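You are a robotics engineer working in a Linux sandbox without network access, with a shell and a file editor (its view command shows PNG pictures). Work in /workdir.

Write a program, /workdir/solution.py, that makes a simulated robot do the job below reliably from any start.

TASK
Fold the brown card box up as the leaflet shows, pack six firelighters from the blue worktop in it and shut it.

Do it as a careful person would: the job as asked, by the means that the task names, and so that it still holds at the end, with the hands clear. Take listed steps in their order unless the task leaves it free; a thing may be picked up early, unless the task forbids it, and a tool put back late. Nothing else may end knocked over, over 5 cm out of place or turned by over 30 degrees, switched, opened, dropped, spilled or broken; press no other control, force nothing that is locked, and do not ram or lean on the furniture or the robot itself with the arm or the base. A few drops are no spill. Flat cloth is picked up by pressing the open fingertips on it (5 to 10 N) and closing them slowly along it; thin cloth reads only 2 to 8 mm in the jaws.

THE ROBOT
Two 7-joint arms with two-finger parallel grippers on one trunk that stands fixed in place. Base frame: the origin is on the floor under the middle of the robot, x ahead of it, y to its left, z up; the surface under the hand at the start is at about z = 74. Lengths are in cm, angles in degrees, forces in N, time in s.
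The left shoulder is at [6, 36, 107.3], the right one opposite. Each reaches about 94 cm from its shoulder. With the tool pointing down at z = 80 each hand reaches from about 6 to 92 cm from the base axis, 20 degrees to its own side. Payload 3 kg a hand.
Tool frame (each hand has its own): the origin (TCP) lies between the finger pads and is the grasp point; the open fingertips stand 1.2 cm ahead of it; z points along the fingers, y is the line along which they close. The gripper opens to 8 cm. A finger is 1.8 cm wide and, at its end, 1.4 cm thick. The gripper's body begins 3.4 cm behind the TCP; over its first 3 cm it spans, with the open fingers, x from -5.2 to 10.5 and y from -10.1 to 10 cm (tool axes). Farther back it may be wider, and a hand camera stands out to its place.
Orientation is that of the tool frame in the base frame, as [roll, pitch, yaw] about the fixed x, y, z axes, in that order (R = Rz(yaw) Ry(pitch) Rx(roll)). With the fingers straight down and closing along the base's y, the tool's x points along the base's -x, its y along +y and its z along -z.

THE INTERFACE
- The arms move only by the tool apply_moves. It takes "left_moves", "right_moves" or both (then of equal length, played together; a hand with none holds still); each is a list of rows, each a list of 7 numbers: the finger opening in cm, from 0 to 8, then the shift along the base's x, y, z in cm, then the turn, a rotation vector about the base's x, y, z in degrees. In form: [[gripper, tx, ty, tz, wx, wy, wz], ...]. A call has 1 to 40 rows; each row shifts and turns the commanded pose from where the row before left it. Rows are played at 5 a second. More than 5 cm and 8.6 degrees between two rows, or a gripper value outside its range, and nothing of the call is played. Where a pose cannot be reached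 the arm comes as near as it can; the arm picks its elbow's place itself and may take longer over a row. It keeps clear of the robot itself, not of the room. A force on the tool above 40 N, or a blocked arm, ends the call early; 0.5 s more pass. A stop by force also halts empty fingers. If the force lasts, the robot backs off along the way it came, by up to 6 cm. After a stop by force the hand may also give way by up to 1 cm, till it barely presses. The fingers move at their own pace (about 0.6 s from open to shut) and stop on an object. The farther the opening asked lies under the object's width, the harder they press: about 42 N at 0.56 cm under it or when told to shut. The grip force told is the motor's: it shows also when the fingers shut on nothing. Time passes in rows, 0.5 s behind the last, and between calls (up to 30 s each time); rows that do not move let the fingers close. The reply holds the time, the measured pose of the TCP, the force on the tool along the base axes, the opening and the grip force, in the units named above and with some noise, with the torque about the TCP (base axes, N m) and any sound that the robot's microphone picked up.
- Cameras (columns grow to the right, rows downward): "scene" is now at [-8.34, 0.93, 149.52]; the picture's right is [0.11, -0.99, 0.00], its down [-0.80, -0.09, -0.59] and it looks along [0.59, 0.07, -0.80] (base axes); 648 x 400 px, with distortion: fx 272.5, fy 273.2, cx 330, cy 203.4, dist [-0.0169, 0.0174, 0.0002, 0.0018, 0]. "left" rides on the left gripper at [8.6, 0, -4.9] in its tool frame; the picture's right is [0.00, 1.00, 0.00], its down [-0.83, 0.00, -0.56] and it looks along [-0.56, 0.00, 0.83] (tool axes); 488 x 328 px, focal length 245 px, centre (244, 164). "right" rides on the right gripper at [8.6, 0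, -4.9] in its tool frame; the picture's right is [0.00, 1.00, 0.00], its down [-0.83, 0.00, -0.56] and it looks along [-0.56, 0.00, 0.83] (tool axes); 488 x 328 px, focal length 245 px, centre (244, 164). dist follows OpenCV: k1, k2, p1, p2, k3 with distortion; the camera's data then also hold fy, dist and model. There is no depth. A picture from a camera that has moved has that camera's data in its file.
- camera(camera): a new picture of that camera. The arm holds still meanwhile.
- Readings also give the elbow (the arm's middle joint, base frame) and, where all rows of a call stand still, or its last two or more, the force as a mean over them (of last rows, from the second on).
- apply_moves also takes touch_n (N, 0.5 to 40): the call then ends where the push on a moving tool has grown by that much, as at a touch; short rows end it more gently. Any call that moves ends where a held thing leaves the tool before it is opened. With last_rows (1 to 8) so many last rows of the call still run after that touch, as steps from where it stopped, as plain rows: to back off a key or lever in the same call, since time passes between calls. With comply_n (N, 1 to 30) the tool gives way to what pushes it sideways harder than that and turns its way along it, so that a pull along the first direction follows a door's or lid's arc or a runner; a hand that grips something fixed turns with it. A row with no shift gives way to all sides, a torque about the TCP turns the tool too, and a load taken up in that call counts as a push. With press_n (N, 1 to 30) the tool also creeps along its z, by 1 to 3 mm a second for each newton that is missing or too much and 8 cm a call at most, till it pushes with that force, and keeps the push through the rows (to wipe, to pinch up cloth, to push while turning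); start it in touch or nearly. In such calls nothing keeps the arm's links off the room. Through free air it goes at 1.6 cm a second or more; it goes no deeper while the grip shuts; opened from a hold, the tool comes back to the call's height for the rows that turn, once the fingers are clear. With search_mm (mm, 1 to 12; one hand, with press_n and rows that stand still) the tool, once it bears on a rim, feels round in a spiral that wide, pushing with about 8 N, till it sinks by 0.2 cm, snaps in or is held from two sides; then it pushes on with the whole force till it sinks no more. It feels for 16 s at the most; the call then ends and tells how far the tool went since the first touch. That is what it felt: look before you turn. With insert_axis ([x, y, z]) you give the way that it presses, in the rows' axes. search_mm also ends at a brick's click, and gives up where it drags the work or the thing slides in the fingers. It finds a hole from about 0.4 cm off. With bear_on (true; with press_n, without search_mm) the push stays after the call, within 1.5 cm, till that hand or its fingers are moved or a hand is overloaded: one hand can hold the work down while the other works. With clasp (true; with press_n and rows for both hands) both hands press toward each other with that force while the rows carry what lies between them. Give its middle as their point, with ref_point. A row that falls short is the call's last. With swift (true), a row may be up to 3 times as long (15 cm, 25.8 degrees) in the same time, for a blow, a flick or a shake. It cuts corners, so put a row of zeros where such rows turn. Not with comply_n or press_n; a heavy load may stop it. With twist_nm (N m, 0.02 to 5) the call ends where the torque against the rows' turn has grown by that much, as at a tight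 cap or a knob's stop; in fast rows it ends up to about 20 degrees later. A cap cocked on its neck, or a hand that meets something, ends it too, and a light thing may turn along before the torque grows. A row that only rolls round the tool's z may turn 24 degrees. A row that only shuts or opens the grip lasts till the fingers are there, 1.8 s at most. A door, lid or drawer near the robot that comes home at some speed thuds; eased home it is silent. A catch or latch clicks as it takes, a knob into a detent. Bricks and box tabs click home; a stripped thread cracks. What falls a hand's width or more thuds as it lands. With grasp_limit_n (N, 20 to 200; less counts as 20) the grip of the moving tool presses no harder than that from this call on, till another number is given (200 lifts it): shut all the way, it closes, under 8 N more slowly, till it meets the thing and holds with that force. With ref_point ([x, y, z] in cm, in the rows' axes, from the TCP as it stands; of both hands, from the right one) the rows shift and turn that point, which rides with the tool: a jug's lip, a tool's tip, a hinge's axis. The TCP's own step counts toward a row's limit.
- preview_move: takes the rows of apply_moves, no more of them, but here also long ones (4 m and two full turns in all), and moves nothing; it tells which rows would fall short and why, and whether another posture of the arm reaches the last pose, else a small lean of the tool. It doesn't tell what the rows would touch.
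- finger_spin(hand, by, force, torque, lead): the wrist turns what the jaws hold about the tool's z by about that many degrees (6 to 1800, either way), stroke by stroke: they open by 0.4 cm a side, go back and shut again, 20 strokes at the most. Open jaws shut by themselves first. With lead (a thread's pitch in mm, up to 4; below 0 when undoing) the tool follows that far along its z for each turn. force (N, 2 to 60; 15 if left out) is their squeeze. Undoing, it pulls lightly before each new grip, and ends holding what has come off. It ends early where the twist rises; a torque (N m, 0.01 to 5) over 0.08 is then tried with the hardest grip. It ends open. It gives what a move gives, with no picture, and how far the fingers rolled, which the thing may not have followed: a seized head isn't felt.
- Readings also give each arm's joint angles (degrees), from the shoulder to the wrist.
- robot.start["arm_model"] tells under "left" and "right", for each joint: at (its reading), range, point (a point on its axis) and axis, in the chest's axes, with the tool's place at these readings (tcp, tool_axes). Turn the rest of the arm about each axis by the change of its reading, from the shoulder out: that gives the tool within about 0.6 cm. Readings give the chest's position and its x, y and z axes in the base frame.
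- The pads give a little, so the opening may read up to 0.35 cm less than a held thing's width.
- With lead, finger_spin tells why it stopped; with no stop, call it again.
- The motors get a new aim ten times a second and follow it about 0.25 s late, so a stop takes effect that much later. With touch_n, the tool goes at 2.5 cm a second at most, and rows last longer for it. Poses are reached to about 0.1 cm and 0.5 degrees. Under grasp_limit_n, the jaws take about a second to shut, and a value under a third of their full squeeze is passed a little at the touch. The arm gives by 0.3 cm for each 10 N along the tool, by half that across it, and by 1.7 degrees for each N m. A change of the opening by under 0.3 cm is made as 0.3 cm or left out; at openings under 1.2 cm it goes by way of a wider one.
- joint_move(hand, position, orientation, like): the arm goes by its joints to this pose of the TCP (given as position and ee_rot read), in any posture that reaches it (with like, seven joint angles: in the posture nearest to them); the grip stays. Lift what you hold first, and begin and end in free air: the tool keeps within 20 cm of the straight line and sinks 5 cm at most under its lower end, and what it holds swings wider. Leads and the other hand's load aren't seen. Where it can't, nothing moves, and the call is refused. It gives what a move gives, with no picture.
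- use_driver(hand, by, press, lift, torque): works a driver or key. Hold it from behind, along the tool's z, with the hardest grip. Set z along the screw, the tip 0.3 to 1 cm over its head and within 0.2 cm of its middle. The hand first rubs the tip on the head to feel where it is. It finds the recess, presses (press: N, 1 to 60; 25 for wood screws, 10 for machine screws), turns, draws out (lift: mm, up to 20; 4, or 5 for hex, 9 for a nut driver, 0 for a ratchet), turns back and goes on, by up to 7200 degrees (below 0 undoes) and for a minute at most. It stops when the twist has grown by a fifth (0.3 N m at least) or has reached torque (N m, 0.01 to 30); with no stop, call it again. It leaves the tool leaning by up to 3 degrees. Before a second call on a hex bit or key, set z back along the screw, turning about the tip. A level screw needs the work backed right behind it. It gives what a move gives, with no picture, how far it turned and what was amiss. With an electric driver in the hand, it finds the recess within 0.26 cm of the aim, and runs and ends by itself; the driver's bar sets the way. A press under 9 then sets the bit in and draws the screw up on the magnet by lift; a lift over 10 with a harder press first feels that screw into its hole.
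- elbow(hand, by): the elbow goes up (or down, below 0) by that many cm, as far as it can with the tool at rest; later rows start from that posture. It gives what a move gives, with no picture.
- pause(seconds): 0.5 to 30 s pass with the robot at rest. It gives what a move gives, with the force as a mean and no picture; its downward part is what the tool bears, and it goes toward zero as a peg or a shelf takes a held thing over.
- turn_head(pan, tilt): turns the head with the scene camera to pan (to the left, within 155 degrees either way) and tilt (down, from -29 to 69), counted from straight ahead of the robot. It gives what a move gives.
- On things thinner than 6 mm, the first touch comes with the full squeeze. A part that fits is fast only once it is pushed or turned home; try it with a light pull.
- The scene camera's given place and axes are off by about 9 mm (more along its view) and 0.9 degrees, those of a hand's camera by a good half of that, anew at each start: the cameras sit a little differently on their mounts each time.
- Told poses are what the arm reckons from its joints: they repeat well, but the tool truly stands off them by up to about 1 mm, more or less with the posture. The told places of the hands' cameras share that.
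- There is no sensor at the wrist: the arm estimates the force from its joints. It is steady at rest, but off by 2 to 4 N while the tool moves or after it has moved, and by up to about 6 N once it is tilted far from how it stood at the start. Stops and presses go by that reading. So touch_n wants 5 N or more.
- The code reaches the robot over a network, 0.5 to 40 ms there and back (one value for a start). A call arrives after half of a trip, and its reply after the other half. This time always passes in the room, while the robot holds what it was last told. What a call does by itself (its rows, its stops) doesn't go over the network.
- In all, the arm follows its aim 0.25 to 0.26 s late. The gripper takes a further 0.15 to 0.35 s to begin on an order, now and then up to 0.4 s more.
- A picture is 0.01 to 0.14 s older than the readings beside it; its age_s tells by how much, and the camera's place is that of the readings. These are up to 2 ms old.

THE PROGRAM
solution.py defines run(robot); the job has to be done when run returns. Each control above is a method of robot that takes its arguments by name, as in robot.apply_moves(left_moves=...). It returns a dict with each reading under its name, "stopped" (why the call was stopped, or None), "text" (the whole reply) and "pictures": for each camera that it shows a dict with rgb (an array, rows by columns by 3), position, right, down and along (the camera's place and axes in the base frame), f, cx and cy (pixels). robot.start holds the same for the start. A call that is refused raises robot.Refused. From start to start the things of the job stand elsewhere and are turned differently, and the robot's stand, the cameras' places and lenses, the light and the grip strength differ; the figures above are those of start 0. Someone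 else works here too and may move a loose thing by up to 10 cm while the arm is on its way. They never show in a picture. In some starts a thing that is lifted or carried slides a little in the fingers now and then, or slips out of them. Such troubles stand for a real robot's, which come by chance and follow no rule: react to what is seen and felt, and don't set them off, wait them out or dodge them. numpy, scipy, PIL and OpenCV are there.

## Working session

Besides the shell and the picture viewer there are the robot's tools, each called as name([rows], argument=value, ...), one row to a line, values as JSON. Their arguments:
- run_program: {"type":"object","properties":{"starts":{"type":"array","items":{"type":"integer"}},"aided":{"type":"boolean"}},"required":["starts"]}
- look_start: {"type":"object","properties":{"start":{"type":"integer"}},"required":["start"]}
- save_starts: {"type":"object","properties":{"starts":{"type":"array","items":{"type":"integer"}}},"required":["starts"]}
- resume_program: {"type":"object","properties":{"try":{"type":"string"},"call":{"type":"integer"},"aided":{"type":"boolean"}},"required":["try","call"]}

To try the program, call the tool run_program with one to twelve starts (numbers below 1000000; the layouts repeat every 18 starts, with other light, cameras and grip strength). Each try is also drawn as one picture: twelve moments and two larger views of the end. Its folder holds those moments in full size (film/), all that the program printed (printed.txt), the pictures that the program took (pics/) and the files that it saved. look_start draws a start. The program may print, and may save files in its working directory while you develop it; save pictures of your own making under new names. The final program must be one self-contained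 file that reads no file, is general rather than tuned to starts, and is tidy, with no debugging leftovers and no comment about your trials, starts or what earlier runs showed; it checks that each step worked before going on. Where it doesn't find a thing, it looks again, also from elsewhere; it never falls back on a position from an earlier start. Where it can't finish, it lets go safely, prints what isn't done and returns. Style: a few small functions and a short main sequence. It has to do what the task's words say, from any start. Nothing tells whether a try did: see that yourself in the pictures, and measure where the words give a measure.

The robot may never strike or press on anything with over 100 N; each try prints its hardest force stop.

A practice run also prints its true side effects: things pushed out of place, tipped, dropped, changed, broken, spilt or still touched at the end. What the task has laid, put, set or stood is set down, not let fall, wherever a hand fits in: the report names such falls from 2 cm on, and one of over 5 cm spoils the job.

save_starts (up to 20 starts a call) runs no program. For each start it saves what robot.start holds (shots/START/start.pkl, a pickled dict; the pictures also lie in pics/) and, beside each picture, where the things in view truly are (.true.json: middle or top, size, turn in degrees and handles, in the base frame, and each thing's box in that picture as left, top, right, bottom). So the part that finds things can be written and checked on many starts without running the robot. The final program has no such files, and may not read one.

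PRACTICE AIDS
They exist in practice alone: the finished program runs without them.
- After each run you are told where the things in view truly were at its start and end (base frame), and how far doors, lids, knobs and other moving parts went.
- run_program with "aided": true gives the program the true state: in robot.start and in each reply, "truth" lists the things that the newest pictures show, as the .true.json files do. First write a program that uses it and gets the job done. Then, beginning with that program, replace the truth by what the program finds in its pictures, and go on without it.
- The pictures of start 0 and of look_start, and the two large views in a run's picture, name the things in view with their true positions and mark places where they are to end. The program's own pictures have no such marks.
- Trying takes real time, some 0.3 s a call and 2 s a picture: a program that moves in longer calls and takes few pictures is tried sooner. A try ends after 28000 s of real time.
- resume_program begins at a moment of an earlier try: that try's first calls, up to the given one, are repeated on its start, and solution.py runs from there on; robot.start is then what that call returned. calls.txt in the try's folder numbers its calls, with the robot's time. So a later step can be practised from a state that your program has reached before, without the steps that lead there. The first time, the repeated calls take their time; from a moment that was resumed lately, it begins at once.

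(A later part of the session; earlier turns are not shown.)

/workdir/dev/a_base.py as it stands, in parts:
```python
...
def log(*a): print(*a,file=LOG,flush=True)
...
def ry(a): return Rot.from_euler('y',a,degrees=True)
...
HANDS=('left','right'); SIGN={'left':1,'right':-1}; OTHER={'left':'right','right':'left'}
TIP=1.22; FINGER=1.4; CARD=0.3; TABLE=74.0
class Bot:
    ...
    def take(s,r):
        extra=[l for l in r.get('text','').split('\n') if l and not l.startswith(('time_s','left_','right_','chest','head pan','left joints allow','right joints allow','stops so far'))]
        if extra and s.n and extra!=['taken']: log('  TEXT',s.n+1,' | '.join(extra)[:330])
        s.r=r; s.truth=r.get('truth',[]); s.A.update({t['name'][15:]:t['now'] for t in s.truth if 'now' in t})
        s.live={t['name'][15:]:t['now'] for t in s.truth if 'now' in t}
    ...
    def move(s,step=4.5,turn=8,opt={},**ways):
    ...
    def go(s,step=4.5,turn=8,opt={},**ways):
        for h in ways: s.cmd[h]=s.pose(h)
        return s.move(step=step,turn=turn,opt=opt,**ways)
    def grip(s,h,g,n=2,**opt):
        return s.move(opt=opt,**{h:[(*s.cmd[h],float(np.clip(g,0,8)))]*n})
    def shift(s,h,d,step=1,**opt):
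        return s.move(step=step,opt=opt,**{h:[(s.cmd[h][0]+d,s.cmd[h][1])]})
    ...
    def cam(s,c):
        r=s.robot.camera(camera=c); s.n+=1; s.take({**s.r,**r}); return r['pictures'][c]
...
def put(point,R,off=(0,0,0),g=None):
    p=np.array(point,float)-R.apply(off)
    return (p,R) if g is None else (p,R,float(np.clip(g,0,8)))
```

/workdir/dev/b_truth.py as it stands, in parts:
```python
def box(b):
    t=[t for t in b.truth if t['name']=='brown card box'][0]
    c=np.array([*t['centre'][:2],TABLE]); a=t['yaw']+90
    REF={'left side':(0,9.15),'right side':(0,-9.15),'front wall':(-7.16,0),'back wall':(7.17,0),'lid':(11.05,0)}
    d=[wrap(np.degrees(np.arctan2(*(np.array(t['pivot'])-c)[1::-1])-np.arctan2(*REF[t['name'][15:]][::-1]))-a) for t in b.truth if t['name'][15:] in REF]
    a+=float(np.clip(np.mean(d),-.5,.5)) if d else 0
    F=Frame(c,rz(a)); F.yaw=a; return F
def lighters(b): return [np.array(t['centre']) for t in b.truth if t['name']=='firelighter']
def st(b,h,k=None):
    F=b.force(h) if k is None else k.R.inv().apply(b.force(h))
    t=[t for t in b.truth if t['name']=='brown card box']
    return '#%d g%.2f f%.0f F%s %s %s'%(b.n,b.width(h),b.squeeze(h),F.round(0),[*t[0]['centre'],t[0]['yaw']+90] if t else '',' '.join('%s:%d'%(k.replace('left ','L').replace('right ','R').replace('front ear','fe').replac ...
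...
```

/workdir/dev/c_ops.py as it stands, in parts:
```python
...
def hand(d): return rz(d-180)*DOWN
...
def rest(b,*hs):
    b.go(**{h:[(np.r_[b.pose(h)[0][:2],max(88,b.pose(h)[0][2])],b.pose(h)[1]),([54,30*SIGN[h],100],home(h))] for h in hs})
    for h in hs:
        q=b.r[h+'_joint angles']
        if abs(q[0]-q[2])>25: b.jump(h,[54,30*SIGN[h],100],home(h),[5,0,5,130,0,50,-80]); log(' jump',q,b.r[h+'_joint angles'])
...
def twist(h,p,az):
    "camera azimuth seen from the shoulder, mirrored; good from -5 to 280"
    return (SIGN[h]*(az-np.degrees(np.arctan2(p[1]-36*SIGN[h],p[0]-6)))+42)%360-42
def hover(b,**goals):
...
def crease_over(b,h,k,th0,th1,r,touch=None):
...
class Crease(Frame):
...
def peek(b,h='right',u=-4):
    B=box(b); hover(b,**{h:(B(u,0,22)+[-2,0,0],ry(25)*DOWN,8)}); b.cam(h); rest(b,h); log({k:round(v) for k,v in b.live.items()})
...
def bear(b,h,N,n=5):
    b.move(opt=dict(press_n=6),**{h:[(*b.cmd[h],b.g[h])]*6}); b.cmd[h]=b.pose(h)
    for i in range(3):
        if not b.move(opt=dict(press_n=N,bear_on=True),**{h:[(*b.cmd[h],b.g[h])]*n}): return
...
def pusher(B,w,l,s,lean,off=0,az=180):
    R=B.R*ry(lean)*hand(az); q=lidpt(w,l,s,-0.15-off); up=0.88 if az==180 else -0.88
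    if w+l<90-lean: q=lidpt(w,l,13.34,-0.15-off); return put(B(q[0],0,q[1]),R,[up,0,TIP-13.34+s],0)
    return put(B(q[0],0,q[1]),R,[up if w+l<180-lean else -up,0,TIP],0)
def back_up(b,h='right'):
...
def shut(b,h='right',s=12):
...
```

```bash
cd /workdir; cat dev/e24.py; echo ------; cat dev/e25.py; echo -----; cat dev/e26.py; ls dev; cat dev/mk.sh dev/last.sh
```

```text
def break_top(b,h='right',a=26):
    B=box(b); K=Crease(B,'inner wall',h); K.o=B(0,0,0)
    def G(a,th,r,g):
        q=joints(a,0,0)[0]+(r+TIP)*np.array([-cos(th),sin(th)])
        return K.pose(-q[0],q[1],th-90,[0,0,0],g)
    hover(b,**{h:G(a,66,7,3.2)}); b.go(step=1.5,**{h:[G(a,66,0.15,3.2)]}); log('  at',st(b,h,B))
    b.grip(h,0,3,grasp_limit_n=200); log('  clamp',st(b,h,B))
    for S in (((a,80),(a,92)),((a+2,105),(a+4,118))):
        b.move(step=0.4,turn=4,**{h:[G(*x,0.15,0) for x in S]}); log('  ',S[-1],st(b,h,B))
    b.take(b.robot.pause(seconds=6))
    b.move(step=0.4,turn=4,**{h:[G(a+2,90,0.15,0)]}); log('  back',st(b,h,B))
    b.grip(h,3); b.go(**{h:[G(a+2,90,6,3)]}); log('  off',st(b,h,B))
def roll(b,h='right'):
    B=box(b); o=OTHER[h]; v=0
    a0=np.array([b.A[n] for n in ('front wall','wall top','inner wall')])
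    hold(b,o,B,20,0,B.yaw+90*SIGN[o],0.6)
    R=hand(B.yaw+90*SIGN[h]); w=2.8; r=2.6
    P=lambda u,z,g=w:(B(u,v,z+TIP),R,g)
    lead=lambda q:P(q[0]-FINGER-w/2,q[1])
    trail=lambda q:P(q[0]-w/2,q[1])
    q=chain(*a0,r)-[1.5,0]
    b.go(**{h:[lead(q+[0,4])]}); b.go(step=2,**{h:[lead(q)]})
    b.move(step=0.5,**{h:[lead(chain(*s,r)) for s in np.linspace(a0,[89,62,25],6)]}); log('  up',st(b,h,B))
    for s in ([90,72,35],[90,80,45],[90,85,55]):
        b.move(step=0.5,**{h:[trail(chain(*s,r-FINGER+0.4))]}); log('  ',s,st(b,h,B))
    J=lambda w,z,g=None:P(-7.31+w/2,z,w if g is None else g)
    b.go(**{o:[(b.pose(o)[0]+[0,0,8],b.pose(o)[1])]}); log('  free',st(b,h,B))
    until(b,step=0.3,**{h:[J(2.8,1.2)]}); log('  deep',st(b,h,B)); b.take(b.robot.pause(seconds=6))
    for w_,z,g in ((2.2,1.3,None),(1.7,1.7,None),(1.3,2.0,None),(1.3,1.4,None),(0.95,1.6,0),(0.95,1.2,0),(0.95,0.8,0)):
        until(b,step=0.1,**{h:[J(w_,z,g)]},opt=dict(grasp_limit_n=20)); log('  ',w_,z,st(b,h,B))
    b.grip(h,0,3,grasp_limit_n=200); log('  hard',st(b,h,B))
    b.grip(h,4); log('  open',st(b,h,B)); b.shift(h,[0,0,8],step=3); log('  up',st(b,h,B))
def run(robot):
    b=Bot(robot); b.edge=22.6; b.cam('scene'); b.handle=((0,-9.15),90); b.mute=['back ear']
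    break_top(b); roll(b)
    rest(b,*HANDS); peek(b); b.cam('scene')
------
def run(robot):
    b=Bot(robot); b.edge=22.6; b.cam('scene'); b.handle=((0,-9.15),90); b.mute=['ear','side','front','inner','top']
    for name in ('left lid wing','lid flap','right lid wing'): raise_flap(b,name,120)
    peek(b,u=15); b.cam('scene')
-----
def run(robot):
    b=Bot(robot); b.edge=22.6; b.cam('scene'); b.handle=((0,9.15),90); b.mute=['front','inner','top','side']
    place(b,np.array([b.edge+22,0]),-90)
    back_up(b); pack(b); peek(b,u=0); b.cam('scene')
a_base.py
b_truth.py
c_ops.py
e1.py
e10.py
e11.py
e12.py
e13.py
e14.py
e15.py
e16.py
e17.py
e18.py
e19.py
e2.py
e20.py
e21.py
e22.py
e23.py
e24.py
e25.py
e26.py
e3.py
e4.py
e5.py
e6.py
e7.py
e8.py
e9.py
edges.py
last.sh
lib0.py
lib1.py
mk.sh
show.py
#!/bin/sh
cd /workdir/dev; cat a_base.py b_truth.py c_ops.py "$@" > ../solution.py; python3 -m py_compile ../solution.py
ls -dt /workdir/runs/*/ | head -${1:-1} | tail -1
```

```bash
cd /workdir; ls runs | tail -8; d=$(dev/last.sh); echo $d; cat $d/log.txt | cut -c1-200; sed -n '500,530p' $d/calls.txt | cut -c1-150; ls $d/film $d/pics | tail -30
```

```text
042_start1
043_start1
044_start1
045_start1
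046_start1
047_start1
048_start1
049_start1
/workdir/runs/049_start1/
 steer left 90 11
  held #4 g0.27 f38 F[-0.  0. -0.] [31.6, 20.0, 74.2, 270.0] Lbe:82 Lw:81 Rbe:81
  moved #5 g0.27 f38 F[ 0. -1.  2.] [44.5, 6.0, 74.2, 270.0] Lbe:82 Lw:81 Rbe:81
 want [44.6  0. ] 270 got [44.47  0.  ] 269.7
 hold #13 g0.00 f27 F[-2. -2. 15.] [44.6, 6.0, 74.1, 270.0] Lbe:82 Rbe:81
 clamp #16 g0.29 f20 F[1. 0. 4.] [44.6, 6.0, 74.1, 270.0] Lw:90 lid flap:94
 lifted #17 g0.29 f19 F[ 4.  2. -2.] [44.6, 6.0, 74.2, 269.0] Lw:90 lid:7 lid flap:94
 back #18 g0.29 f20 F[-1.  0.  3.] [44.6, 5.9, 74.1, 269.0] Lw:90 lid:7 lid flap:94
 off #20 g2.99 f0 F[ 1.  1. -0.] [44.6, 5.9, 74.1, 269.0] Lw:81 lid flap:94 Rbe:81
  push 42 #23 g0.00 f0 F[ 1. -2. -0.] [44.6, 5.9, 74.1, 269.0] lid:10 lid flap:94 Rw:85
  push 68 #24 g0.00 f0 F[ 1. -1.  1.] [44.6, 5.9, 74.1, 269.0] lid:11 lid flap:94 Rw:85
  push 92 #25 g0.00 f0 F[ 0. -2.  1.] [44.6, 5.9, 74.1, 269.0] lid:11 lid flap:94 Rw:85
 off #26 g0.00 f0 F[-1. -3.  2.] [44.6, 5.9, 74.1, 269.0] lid flap:94 Rw:85
 weight [-0.73, -0.15, 1.09]
 set #35 g4.49 f18 F[-0. -1.  2.] [38.5, 26.5, 77.0, -61.0] back:37 Lbe:84 Lw:81 lid flap:95 Rbe:83 Rw:85
 jump [27.5, -6.0, -20.2, 136.4, -2.6, 49.4, -80.8] [9.0, -5.7, -2.0, 136.4, -0.3, 49.4, -82.7]
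 weight [-0.01, 0.12, 0.37]
 set #45 g4.51 f18 F[ 0. -1.  2.] [38.4, 27.3, 76.7, -61.0] back:37 Lw:81 lid flap:94 Rbe:83 Rw:85
 weight [-0.82, 0.35, -0.19]
 set #54 g4.51 f18 F[ 0. -1.  2.] [35.7, 31.9, 77.9, -52.0] back:36 Lbe:84 Lw:81 lid flap:92 Rbe:83 Rw:85
 weight [-0.32, 0.63, -0.7]
 set #63 g4.49 f18 F[2. 1. 3.] [34.4, 28.8, 81.7, -55.0] back:35 Lbe:83 Lw:80 lid flap:92 Rbe:83 Rw:42
  TEXT 67 heard: thud
 weight [0.71, 0.47, -1.72]
  TEXT 72 stopped in row 10 (left hand): the force on the tool passed its limit at 53 N (the readings are from after the stop); the commanded pose is now the measured one
 set #72 g4.66 f17 F[1. 1. 1.] [38.9, 22.7, 78.2, -72.0] back:32 Lbe:83 Lw:80 lid:-2 lid flap:90 Rbe:82 Rw:67
 weight [0.68, -0.01, -1.14]
  TEXT 81 stopped in row 10 (left hand): the force on the tool passed its limit at 42 N (the readings are from after the stop); the commanded pose is now the measured one
 set #81 g4.49 f18 F[-0.  1.  5.] [36.7, 21.8, 79.7, -66.0] back:30 Lbe:82 Lw:80 lid:-4 lid flap:82 Rbe:82 Rw:67
  TEXT 86 right hand out of reach, approached as far as the arm can: row 13 (row 13: the arm would meet the other arm; short by 1.9 cm and 4.0 degrees)
OFF 86 right [ 3.52 -9.29  0.66] 19.3
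{'left side': 89, 'wall top': 89, 'left back ear': 82, 'inner wall': 90, 'front wall': 89, 'left lid wing': 80, 'back wall': 30, 'right front ear': 90, 'lid': -3, 'right side': 89, 'right back ear': 8
500 1536.8 s apply_moves
501 1538.9 s apply_moves
502 1541.4 s apply_moves
503 1543.8 s apply_moves
504 1545.9 s apply_moves
505 1553.4 s pause
506 1556.1 s apply_moves
507 1557.2 s apply_moves
508 1562.5 s apply_moves
509 1562.5 s camera
510 1564.6 s apply_moves
511 1566.7 s apply_moves
512 1569.0 s apply_moves
513 1570.4 s apply_moves
514 1572.0 s pause
515 1574.7 s apply_moves
516 1577.2 s apply_moves
517 1578.7 s apply_moves
518 1580.2 s apply_moves
519 1582.6 s apply_moves
520 1584.0 s joint_move
521 1586.0 s apply_moves
522 1587.3 s apply_moves
523 1589.8 s apply_moves
524 1590.9 s apply_moves
525 1592.4 s pause
526 1595.2 s apply_moves
527 1597.7 s apply_moves
528 1598.8 s apply_moves
529 1600.3 s apply_moves
530 1602.8 s apply_moves
/workdir/runs/049_start1//film:
00_1493s.png
01_1493s.png
02_1493s.png
03_1493s.png
04_1506s.png
05_1563s.png
06_1563s.png
07_1646s.png
08_1680s.png
09_1688s.png
10_1688s.png
11_1688s.png

/workdir/runs/049_start1//pics:
548_scene.json
548_scene.png
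549_scene.json
549_scene.png
557_scene.json
557_scene.png
579_scene.json
579_scene.png
642_scene.json
642_scene.png
644_right.json
644_right.png
646_scene.json
646_scene.png
```

View /workdir/start0/pics/000_scene.png

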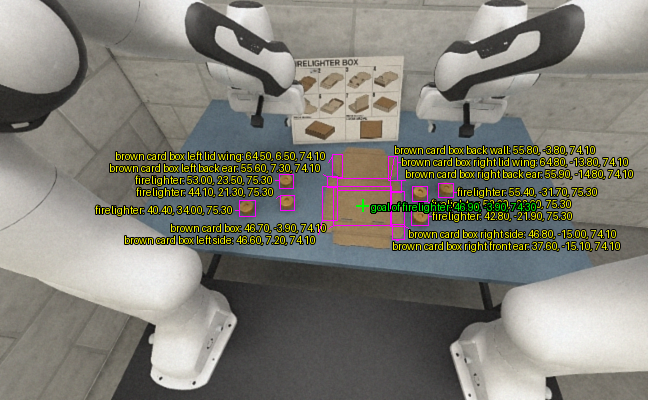

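```bash
cd /workdir; python3 dev/show.py 1 runs/049_start1/film/05_1563s.png runs/049_start1/pics/579_scene.png; cat dev/show.py; python3 -c "
import cv2
im=cv2.imread('/workdir/start0/pics/000_scene.png'); print(im.shape)"; ls pics | head -30
```

```text
import sys,cv2,numpy as np
# show.py out-scale files... : hand pictures turned upright, tiled
k=float(sys.argv[1]); ims=[cv2.imread(f) for f in sys.argv[2:]]
ims=[cv2.resize(i,(int(488*k),int(328*k)),interpolation=cv2.INTER_CUBIC) for i in ims]
n=1 if len(ims)==1 else 2 if len(ims)<=4 else 3
while len(ims)%n: ims.append(ims[0]*0)
cv2.imwrite('/workdir/pics/v.png',np.vstack([np.hstack(ims[i:i+n]) for i in range(0,len(ims),n)]))
(400, 648, 3)
a.png
a0.png
all0.png
all1.png
b.png
v.png
```

View /workdir/pics/v.png

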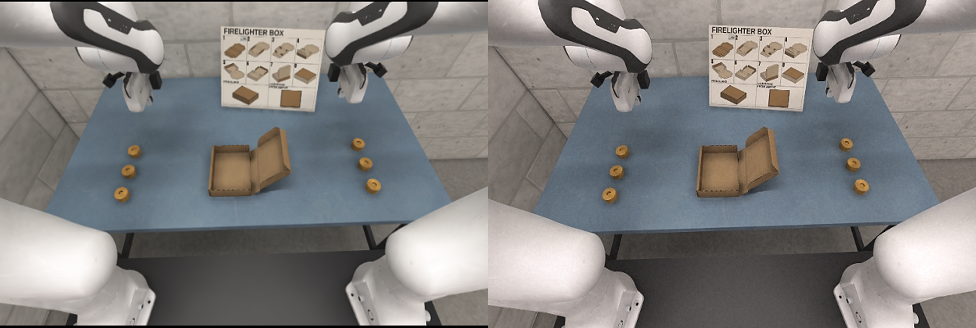

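```bash
cd /workdir; cat > dev/e27.py <<'EOF'
def pack(b):
    B=box(b); fl=lighters(b)
    for h,u in (('left',2.8),('right',-2.3)):
        for v,f in zip((5.1,-5.1,0),[f for f in fl if f[1]*SIGN[h]>0]):
            az=min((B.yaw+k for k in ((135,225) if u>0 else (45,135,225,315))),key=lambda a:abs(twist(h,B(u,v,0),a)-130))
            R=hand(az); hover(b,**{h:(np.r_[f[:2],86],R,7.5)}); b.go(step=2,**{h:[([*f[:2],76.3],R,7.5)]})
            b.grip(h,0,grasp_limit_n=20)
            b.go(**{h:[([*f[:2],96],R),(B(u,v,22),R),(B(u,v,7),R)]}); b.go(step=1,**{h:[(B(u,v,2.65),R)]}); log(' set',st(b,h,B))
            b.grip(h,5.1); b.go(step=2,**{h:[(B(u,v,7),R)]}); b.go(**{h:[(B(u,v,24),R),([*f[:2],98],R)]})
        rest(b,h)
    b.cam('scene')
def run(robot):
    b=Bot(robot); b.edge=22.6; b.cam('scene'); b.handle=((0,9.15),90); b.mute=['front','inner','top','side']
    pack(b); shut(b); rest(b,*HANDS); peek(b,u=0); b.cam('scene')
EOF
dev/mk.sh e27.py
```

```text
(no output)
```

resume_program(try="runs/049_start1", call=509, aided=true)

```text
start 1: the program ran to its end; ended at 1744 s after 80 calls; force stops 7, the hardest at 47 N; side effects: none; picture: runs/050_start1/film.png
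truly, at the start (base frame, cm): brown card box middle [46.3, -0.4, 74.1], turned -125.0 degrees; firelighter middle [37.2, 35.0, 75.3], turned -6.0 degrees; brown card box inside top [46.5, -0.5, 74.3], turned -125.0 degrees; firelighter middle [37.4, 24.2, 75.3], turned -78.0 degrees; firelighter middle [58.5, -30.3, 75.3], turned 84.0 degrees; firelighter middle [50.2, -28.5, 75.3], turned 168.0 degrees; firelighter middle [32.3, -26.0, 75.3], turned 84.0 degrees; firelighter middle [45.2, 28.1, 75.3], turned 3.0 degrees; brown card box right lid wing middle [55.3, -19.0, 74.1], turned to 0.0 degrees (shut 90.0, open 0.0); brown card box right back ear middle [47.4, -14.6, 74.1], turned to 0.0 degrees (shut 90.0, open 0.0); brown card box left front ear middle [45.0, 14.0, 74.1], turned to 0.0 degrees (shut 90.0, open 0.0); brown card box left side middle [52.7, 8.8, 74.1], turned to 0.0 degrees (shut 90.0, open 0.0); brown card box lid middle [60.9, -10.5, 74.1], turned to 0.0 degrees (shut 90.0, open 0.0); brown card box lid flap middle [67.6, -15.1, 74.1], turned to 0.0 degrees (shut 90.0, open 0.0); brown card box left back ear middle [60.1, 3.6, 74.1], turned to 0.0 degrees (shut 90.0, open 0.0); brown card box back wall middle [53.8, -5.6, 74.1], turned to -0.0 degrees (shut 90.0, open 0.0)
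truly, at the end (base frame, cm): brown card box middle [45.8, 12.0, 74.1], turned 177.0 degrees; firelighter middle [50.7, 8.5, 75.6], turned -9.0 degrees; brown card box inside top [45.8, 11.8, 74.3], turned 177.0 degrees; firelighter middle [40.5, 9.1, 75.6], turned -1.0 degrees; firelighter middle [45.7, 8.6, 75.6], turned -79.0 degrees; firelighter middle [51.2, 13.6, 75.6], turned 82.0 degrees; firelighter middle [40.7, 14.0, 75.6], turned 165.0 degrees; firelighter middle [45.9, 13.9, 75.6], turned 81.0 degrees; brown card box wall top middle [46.2, 18.8, 78.1], turned to 80.2 degrees (shut 90.0, open 0.0); brown card box front wall middle [46.2, 19.1, 76.1], turned to 89.3 degrees (shut 90.0, open 0.0); brown card box inner wall middle [46.2, 18.4, 76.3], turned to 98.6 degrees (shut 90.0, open 0.0); brown card box left side middle [55.0, 11.5, 76.1], turned to 88.0 degrees (shut 90.0, open 0.0); brown card box lid flap middle [45.2, 0.0, 90.0], turned to 94.7 degrees (shut 90.0, open 0.0); brown card box left lid wing middle [54.4, 1.1, 83.9], turned to 73.5 degrees (shut 90.0, open 0.0); brown card box right side middle [36.6, 12.5, 76.1], turned to 88.9 degrees (shut 90.0, open 0.0); brown card box left back ear middle [52.4, 4.6, 76.2], turned to 83.9 degrees (shut 90.0, open 0.0)
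truly, parts that move: brown card box right lid wing turns from 90 (shut) to 0 (open) degrees: 0 at the start, 0 to 84.9 on the way, 84.9 at the end; brown card box right back ear turns from 90 (shut) to 0 (open) degrees: 0 at the start, 0 to 84.8 on the way, 84.8 at the end; brown card box left front ear turns from 90 (shut) to 0 (open) degrees: 0 at the start, 0 to 0 on the way, 0 at the end; brown card box left side turns from 90 (shut) to 0 (open) degrees: 0 at the start, 0 to 89.5 on the way, 88 at the end; brown card box lid turns from 90 (shut) to 0 (open) degrees: 0 at the start, -0.6 to 64.3 on the way, 29.8 at the end; brown card box lid flap turns from 90 (shut) to 0 (open) degrees: 0 at the start, 0 to 110.5 on the way, 94.7 at the end; brown card box left back ear turns from 90 (shut) to 0 (open) degrees: 0 at the start, 0 to 84.5 on the way, 83.9 at the end; brown card box back wall turns from 90 (shut) to 0 (open) degrees: -0 at the start, -0 to 87.1 on the way, 44.8 at the end
```

```bash
cd /workdir; cat runs/050_start1/log.txt | cut -c1-220
```

```text
 set #6 g4.52 f19 F[ 0.  1. -0.] [44.6, 5.9, 74.1, 269.0] back:42 Lbe:84 Lw:81 Rbe:84
 set #14 g4.51 f19 F[-0.  0.  0.] [44.6, 5.9, 74.1, 269.0] back:42 Lbe:84 Rbe:84 Rw:85
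 set #22 g4.49 f18 F[-1.  0.  1.] [44.5, 6.0, 74.1, 269.0] back:42 Lbe:84 Rbe:84
 jump [20.1, -5.8, -12.7, 136.3, -1.9, 49.5, -81.4] [10.6, -5.6, -3.4, 136.3, -0.6, 49.5, -82.3]
 set #32 g4.44 f18 F[ 0. -1.  2.] [44.5, 6.0, 74.1, 269.0] back:42 Lbe:84 Rbe:84
 set #40 g4.51 f19 F[ 0. -0.  2.] [44.6, 6.1, 74.1, 269.0] back:42 Lbe:84 Rbe:84
 set #48 g4.44 f18 F[ 0. -1.  2.] [44.6, 6.1, 74.1, 269.0] back:42 Lbe:84 Rbe:84
 jump [28.5, -6.0, -21.0, 136.4, -3.1, 49.2, -80.4] [8.7, -5.5, -1.5, 136.4, -0.3, 49.1, -82.9]
  push #59 g0.00 f1 F[ 0. -2.  4.] [44.7, 6.2, 74.1, 269.0] Lw:81 lid:59 lid flap:95 Rw:85
  lid 20 #60 g0.00 f1 F[ 0. -1.  3.] [44.7, 6.2, 74.1, 269.0] Lw:81 lid:64 lid flap:95 Rw:85
  lid 40 #61 g0.00 f1 F[ 1. -2.  2.] [44.7, 6.2, 74.1, 269.0] Lw:80 lid:56 lid flap:95 Rw:85
  lid 50 #62 g0.00 f1 F[13. -5. 24.] [44.9, 6.4, 74.2, 269.0] Lw:73 lid:57 lid flap:95 Rw:85
OFF 64 right [ 0.42 -0.32  1.58] 1.6
  lid 60 #64 g0.00 f1 F[10. -4. 31.] [45.2, 9.0, 74.1, 270.0] back:83 Lw:72 lid:54 lid flap:95 Rw:85
  TEXT 65 stopped in row 3 (right hand): the force on the tool passed its limit at 45 N (the readings are from after the stop); the commanded pose is now the measured one
  lid 66 #65 g0.00 f0 F[-0. -1.  3.] [45.3, 9.6, 74.1, 269.0] back:83 Lw:72 lid:53 lid flap:95 Rw:85
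  TEXT 66 stopped in row 9 (right hand): the force on the tool passed its limit at 44 N (the readings are from after the stop); the commanded pose is now the measured one
  lid 72 #66 g0.00 f0 F[ 0. -0.  5.] [45.3, 10.1, 74.1, 269.0] back:84 Lw:72 lid:53 lid flap:95 Rw:85
  TEXT 67 stopped in row 8 (right hand): the force on the tool passed its limit at 45 N (the readings are from after the stop); the commanded pose is now the measured one
  lid 76 #67 g0.00 f0 F[ 0. -0.  3.] [45.5, 10.7, 74.1, 268.0] back:84 Lw:72 lid:53 lid flap:95 Rw:85
  TEXT 68 stopped in row 8 (right hand): the force on the tool passed its limit at 46 N (the readings are from after the stop); the commanded pose is now the measured one
  lid 80 #68 g0.00 f0 F[ 2. -2.  3.] [45.6, 10.9, 74.1, 268.0] back:85 Lw:72 lid:52 lid flap:95 Rw:85
  TEXT 69 stopped in row 8 (right hand): the force on the tool passed its limit at 47 N (the readings are from after the stop); the commanded pose is now the measured one
  lid 84 #69 g0.00 f0 F[ 0. -2.  6.] [45.7, 11.3, 74.1, 267.0] back:85 Lw:73 lid:52 lid flap:95 Rw:85
  TEXT 70 stopped in row 9 (right hand): the force on the tool passed its limit at 44 N (the readings are from after the stop); the commanded pose is now the measured one
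  lid 88 #70 g0.00 f0 F[ 0. -1.  7.] [45.7, 11.7, 74.1, 267.0] back:86 Lw:73 lid:51 lid flap:95 Rw:85
  TEXT 71 stopped in row 8 (right hand): the force on the tool passed its limit at 42 N (the readings are from after the stop); the commanded pose is now the measured one
  lid 90 #71 g0.00 f0 F[ 0. -2.  6.] [45.8, 11.9, 74.1, 267.0] back:86 Lw:73 lid:51 lid flap:95 Rw:85
  off #72 g0.00 f0 F[ 1. -1. -1.] [45.8, 12.0, 74.1, 267.0] Lw:74 lid:49 lid flap:95 Rw:85
  off #73 g0.00 f0 F[-0. -1.  1.] [45.8, 12.0, 74.1, 267.0] back:45 lid flap:95 Rbe:85
 jump [43.3, -7.0, -35.8, 136.5, -5.6, 49.2, -78.4] [12.2, -5.5, -5.0, 136.4, -0.8, 49.0, -82.0]
{'wall top': 80, 'front wall': 89, 'inner wall': 99, 'left side': 88, 'lid flap': 95, 'left lid wing': 74, 'right side': 89, 'left back ear': 84}
```

View /workdir/runs/050_start1/film.png

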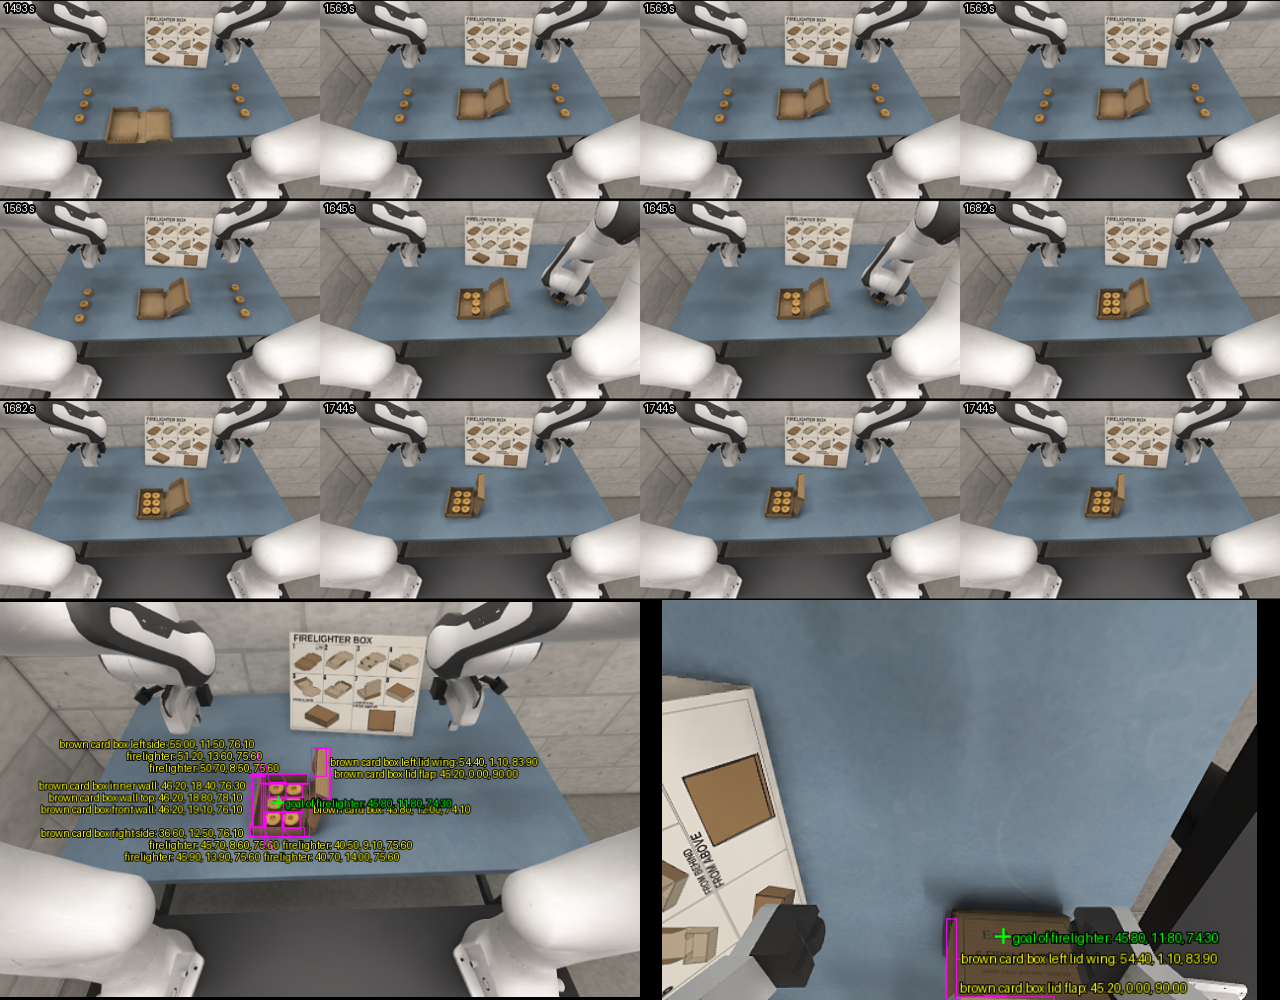

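```bash
cd /workdir; ls runs/046_start1; grep -n "def lid_over" -A14 runs/046_start1/*.py | cut -c1-220; cat runs/046_start1/log.txt | cut -c1-200
```

```text
calls.txt
film
film.png
log.txt
pics
printed.txt
solution.py
301:def lid_over(b,wing,flap):
302-    place(b,np.array([b.edge+22,0]),-90); B=box(b)
303-    H=lambda z:put(B(-1,0,CARD+z),hand(90),[0,0,TIP],0)
304-    hover(b,left=H(9)); b.go(step=3,left=[H(0.8)]); bear(b,'left',20,8)
305-    for name,th in (('left lid wing',wing),('right lid wing',wing),('lid flap',flap)):
306-        k=Crease(box(b),name,'right')
307-        crease_over(b,'right',k,66,th,2.3)
308-    rest(b,*HANDS); b.cam('scene')
309-def run(robot):
310-    b=Bot(robot); b.edge=22.6; b.cam('scene'); b.handle=((0,-9.15),90); b.mute=['ear','side','front','inner','top']
311-    lid_over(b,147,163)
312-    peek(b,u=15); b.cam('scene')
 steer left 90 11
  TEXT 2 left hand out of reach, approached as far as the arm can: row 9 (row 9: joint 4 at its end (1 is at the shoulder); short by 1.8 cm and 0.0 degrees)
OFF 2 left [5.05 1.58 2.54] 0.4
  TEXT 3 left hand out of reach, approached as far as the arm can: row 1 (row 1: joint 4 at its end (1 is at the shoulder); short by 1.0 cm and 0.0 degrees)
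OFF 3 left [4.84 1.39 8.75] 0.4
OFF 4 left [4.87 1.3  8.73] 0.3
  held #4 g0.00 f15 F[0. 0. 0.] [31.7, 20.0, 74.2, 270.0] 
OFF 5 left [4.77 1.3  8.77] 0.2
  moved #5 g0.00 f15 F[1. 1. 0.] [31.7, 20.0, 74.2, 270.0] Lw:68 lid flap:68 Rw:69
OFF 6 left [4.77 1.29 8.76] 0.1
 jump [-85.9, -68.1, 77.4, 130.7, 65.4, 84.9, -127.6] [3.1, -5.7, 4.0, 136.5, 0.5, 49.1, -83.2]
 want [44.6  0. ] 270 got [31.66 14.  ] 269.6
 steer left 90 11
  TEXT 11 left hand out of reach, approached as far as the arm can: row 9 (row 9: joint 4 at its end (1 is at the shoulder); short by 1.8 cm and 0.0 degrees)
OFF 11 left [5.11 1.56 2.52] 0.2
  TEXT 12 left hand out of reach, approached as far as the arm can: row 1 (row 1: joint 4 at its end (1 is at the shoulder); short by 1.0 cm and 0.0 degrees)
OFF 12 left [4.8  1.37 8.72] 0.3
OFF 13 left [4.81 1.35 8.72] 0.3
  held #13 g0.00 f22 F[ 1.  0. -0.] [31.7, 20.0, 74.2, 270.0] 
OFF 14 left [4.78 1.33 8.81] 0.3
  moved #14 g0.00 f22 F[ 0.  0. -0.] [31.7, 20.0, 74.2, 270.0] Lw:68 lid flap:68 Rw:69
OFF 15 left [4.78 1.34 8.78] 0.3
 jump [-86.1, -69.5, 77.2, 130.5, 66.4, 86.1, -128.1] [6.8, -5.7, 0.3, 136.6, 0.4, 49.0, -83.3]
 want [44.6  0. ] 270 got [31.66 14.  ] 269.6
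 steer left 90 11
  TEXT 20 left hand out of reach, approached as far as the arm can: row 9 (row 9: joint 4 at its end (1 is at the shoulder); short by 1.8 cm and 0.0 degrees)
OFF 20 left [5.08 1.61 2.54] 0.5
  TEXT 21 left hand out of reach, approached as far as the arm can: row 1 (row 1: joint 4 at its end (1 is at the shoulder); short by 1.0 cm and 0.0 degrees)
OFF 21 left [4.77 1.38 8.76] 0.5
OFF 22 left [4.78 1.43 8.77] 0.5
  held #22 g0.00 f10 F[ 1.  0. -0.] [31.7, 20.0, 74.2, 270.0] 
OFF 23 left [4.78 1.33 8.72] 0.4
  moved #23 g0.00 f9 F[ 1.  0. -1.] [31.7, 20.0, 74.2, 270.0] Lw:68 lid flap:68 Rw:69
OFF 24 left [4.78 1.35 8.72] 0.3
 jump [-86.8, -70.3, 77.0, 130.3, 67.0, 86.9, -128.8] [6.3, -5.6, 0.8, 136.4, 0.1, 49.0, -82.8]
 want [44.6  0. ] 270 got [31.66 14.  ] 269.6
 steer left 90 11
  TEXT 29 left hand out of reach, approached as far as the arm can: row 9 (row 9: joint 4 at its end (1 is at the shoulder); short by 1.6 cm and 0.0 degrees)
OFF 29 left [4.89 1.41 2.47] 0.2
  TEXT 30 left hand out of reach, approached as far as the arm can: row 1 (row 1: joint 4 at its end (1 is at the shoulder); short by 1.0 cm and 0.0 degrees)
OFF 30 left [4.61 1.21 8.68] 0.2
OFF 31 left [4.61 1.21 8.68] 0.2
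  held #31 g0.00 f0 F[ 1.  2. -1.] [31.7, 20.0, 74.2, 270.0] 
OFF 32 left [4.62 1.16 8.66] 0.5
  moved #32 g0.00 f0 F[0. 1. 1.] [31.7, 20.0, 74.2, 270.0] Lw:68 lid flap:68 Rw:69
OFF 33 left [4.61 1.16 8.66] 0.4
 jump [-86.2, -68.7, 77.4, 130.5, 65.9, 85.4, -128.1] [3.6, -5.7, 3.4, 136.6, 0.7, 49.0, -83.6]
 want [44.6  0. ] 270 got [31.66 14.  ] 269.6
  TEXT 40 stopped in row 3 (left hand): the force on the tool passed its limit at 40 N (the readings are from after the stop); the commanded pose is now the measured one
  push #44 g0.00 f30 F[-1.  1.  7.] [31.7, 20.0, 74.1, 270.0] Lw:136 lid flap:68
  held #44 g0.00 f30 F[-1.  1.  7.] [31.7, 20.0, 74.1, 270.0] Lw:136 lid flap:68
  off #45 g0.00 f30 F[-1. -1. -0.] [31.7, 20.0, 74.1, 270.0] Lw:81
  push #48 g0.00 f30 F[-2.  4.  5.] [31.7, 20.0, 74.1, 270.0] lid flap:68 Rw:144
  held #48 g0.00 f29 F[-2.  4.  5.] [31.7, 20.0, 74.1, 270.0] lid flap:68 Rw:144
  off #49 g0.00 f29 F[-0.  1.  0.] [31.7, 20.0, 74.1, 270.0] Rw:85
  push #52 g0.00 f29 F[-1.  2.  7.] [31.7, 20.0, 74.1, 270.0] lid flap:159
  held #52 g0.00 f30 F[-2.  2.  6.] [31.7, 20.0, 74.1, 270.0] lid flap:160
  off #53 g0.00 f29 F[-0.  0.  1.] [31.7, 20.0, 74.1, 270.0] lid flap:94
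 jump [-14.7, -5.5, 21.8, 136.8, 2.5, 48.6, -84.8] [3.3, -5.5, 3.8, 136.1, 0.3, 49.6, -83.2]
 jump [21.3, -6.1, -14.2, 136.8, -1.8, 48.9, -81.7] [12.9, -5.6, -5.7, 136.4, -0.6, 49.0, -82.4]
{'left side': 89, 'wall top': 89, 'front wall': 89, 'inner wall': 90, 'left back ear': 82, 'right front ear': 90, 'back wall': 0, 'left lid wing': 81}
```

```bash
cd /workdir; grep camera runs/049_start1/calls.txt | tail -6; cat > dev/e28.py <<'EOF'
def lid_over(b,wing,flap):
    B=box(b)
    H=lambda z:put(B(-1,0,CARD+z),hand(90),[0,0,TIP],0)
    hover(b,left=H(9)); b.go(step=3,left=[H(0.4)]); bear(b,'left',20,8)
    for name,th in (('left lid wing',wing),('right lid wing',wing),('lid flap',flap)):
        k=Crease(box(b),name,'right')
        crease_over(b,'right',k,66,th,2.3)
    rest(b,*HANDS); b.cam('scene')
def shut(b,h='right',s=11.8):
    B=box(b); o=OTHER[h]
    H=lambda z,du=0:put(B(-7.35+du,0,3.3+z),B.R*ry(-45)*hand(0),[0.88,0,TIP],0)
    hover(b,**{o:H(8,-2)}); b.go(step=3,**{o:[H(0,-2),H(0)]})
    P=lambda w,l,off=0:pusher(B,w,l,s,min(50,max(95-l,5)),off,az=0)
    p,R,g=P(42,0,3); hover(b,**{h:(p+B.R.apply([6,0,10]),R,0)}); b.go(step=2,**{h:[(p+B.R.apply([4,0,2]),R,0),P(42,0,3),P(42,0)]})
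    for ws in ((48,54,60),(66,72,78),(84,90)):
        b.move(step=1,**{h:[P(w,0) for w in ws]}); log('  push',ws[-1],st(b,h,B))
    for l in (15,30,45,55):
        b.move(step=0.7,turn=4,**{h:[P(89,t) for t in (l-10,l-5,l)]}); log('  lid',l,st(b,h,B))
    b.move(**{o:[H(0,-8)]})
    for l in (60,66,72,76,80,84,88,91):
        r=b.move(step=0.3,turn=4,**{h:[P(89,l)]}); log('  lid',l,st(b,h,B))
        if r: break
    b.take(b.robot.pause(seconds=8))
    b.shift(h,[0,0,1],step=0.3); log('  off',st(b,h,B)); b.shift(h,[0,0,12],step=2); log('  off',st(b,h,B))
def run(robot):
    b=Bot(robot); b.edge=22.6; b.cam('scene'); b.handle=((0,9.15),90); b.mute=['front','inner','top','side']
    lid_over(b,163,166); back_up(b)
    pack(b); shut(b); rest(b,*HANDS); b.cam('scene')
EOF
python3 - <<'EOF'
import re
s=open('/workdir/dev/c_ops.py').read()
i=s.index('SPOTS=')
e=open('/workdir/dev/e27.py').read()
open('/workdir/dev/c_ops.py','w').write(s[:i]+e[:e.index('def run')])
EOF
dev/mk.sh e28.py
```

```text
479 1493.3 s camera
487 1506.0 s camera
509 1562.5 s camera
571 1680.4 s camera
573 1684.3 s camera
575 1688.0 s camera
```

resume_program(try="runs/049_start1", call=487, aided=true)

```text
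start 1: the program ran to its end; ended at 1813 s after 124 calls; force stops 0; side effects: none; picture: runs/051_start1/film.png
truly, at the start (base frame, cm): brown card box middle [46.3, -0.4, 74.1], turned -125.0 degrees; firelighter middle [37.2, 35.0, 75.3], turned -6.0 degrees; brown card box inside top [46.5, -0.5, 74.3], turned -125.0 degrees; firelighter middle [37.4, 24.2, 75.3], turned -78.0 degrees; firelighter middle [58.5, -30.3, 75.3], turned 84.0 degrees; firelighter middle [50.2, -28.5, 75.3], turned 168.0 degrees; firelighter middle [32.3, -26.0, 75.3], turned 84.0 degrees; firelighter middle [45.2, 28.1, 75.3], turned 3.0 degrees; brown card box right lid wing middle [55.3, -19.0, 74.1], turned to 0.0 degrees (shut 90.0, open 0.0); brown card box right back ear middle [47.4, -14.6, 74.1], turned to 0.0 degrees (shut 90.0, open 0.0); brown card box left front ear middle [45.0, 14.0, 74.1], turned to 0.0 degrees (shut 90.0, open 0.0); brown card box left side middle [52.7, 8.8, 74.1], turned to 0.0 degrees (shut 90.0, open 0.0); brown card box lid middle [60.9, -10.5, 74.1], turned to 0.0 degrees (shut 90.0, open 0.0); brown card box lid flap middle [67.6, -15.1, 74.1], turned to 0.0 degrees (shut 90.0, open 0.0); brown card box left back ear middle [60.1, 3.6, 74.1], turned to 0.0 degrees (shut 90.0, open 0.0); brown card box back wall middle [53.8, -5.6, 74.1], turned to -0.0 degrees (shut 90.0, open 0.0)
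truly, at the end (base frame, cm): brown card box middle [44.5, 6.6, 74.1], turned 180.0 degrees; firelighter middle [49.7, 3.8, 75.6], turned -6.0 degrees; brown card box inside top [44.5, 6.4, 74.3], turned 180.0 degrees; firelighter middle [39.3, 4.0, 75.6], turned 1.0 degrees; firelighter middle [44.6, 3.8, 75.6], turned -77.0 degrees; firelighter middle [49.6, 8.8, 75.6], turned 83.0 degrees; firelighter middle [39.4, 8.7, 75.6], turned 168.0 degrees; firelighter middle [44.5, 8.7, 75.6], turned 84.0 degrees; brown card box wall top middle [44.5, 13.5, 78.1], turned to 89.1 degrees (shut 90.0, open 0.0); brown card box front wall middle [44.5, 13.8, 76.1], turned to 89.2 degrees (shut 90.0, open 0.0); brown card box inner wall middle [44.5, 13.1, 76.1], turned to 89.9 degrees (shut 90.0, open 0.0); brown card box lid flap middle [44.5, 1.3, 89.6], turned to 96.8 degrees (shut 90.0, open 0.0); brown card box left side middle [53.7, 6.6, 76.1], turned to 88.9 degrees (shut 90.0, open 0.0); brown card box left lid wing middle [53.2, -0.1, 83.6], turned to 90.0 degrees (shut 90.0, open 0.0); brown card box lid middle [44.5, -1.6, 83.7], turned to 52.1 degrees (shut 90.0, open 0.0); brown card box left back ear middle [51.4, -0.4, 76.1], turned to 85.5 degrees (shut 90.0, open 0.0)
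truly, parts that move: brown card box right lid wing turns from 90 (shut) to 0 (open) degrees: 0 at the start, 0 to 158.3 on the way, 94.2 at the end; brown card box right back ear turns from 90 (shut) to 0 (open) degrees: 0 at the start, 0 to 84.3 on the way, 84.2 at the end; brown card box left front ear turns from 90 (shut) to 0 (open) degrees: 0 at the start, 0 to 0 on the way, 0 at the end; brown card box left side turns from 90 (shut) to 0 (open) degrees: 0 at the start, 0 to 89.5 on the way, 88.9 at the end; brown card box lid turns from 90 (shut) to 0 (open) degrees: 0 at the start, -0.6 to 89.2 on the way, 52.1 at the end; brown card box lid flap turns from 90 (shut) to 0 (open) degrees: 0 at the start, 0 to 161.7 on the way, 96.8 at the end; brown card box left back ear turns from 90 (shut) to 0 (open) degrees: 0 at the start, 0 to 85.5 on the way, 85.5 at the end; brown card box back wall turns from 90 (shut) to 0 (open) degrees: -0 at the start, -0 to 90.7 on the way, 90.6 at the end
```

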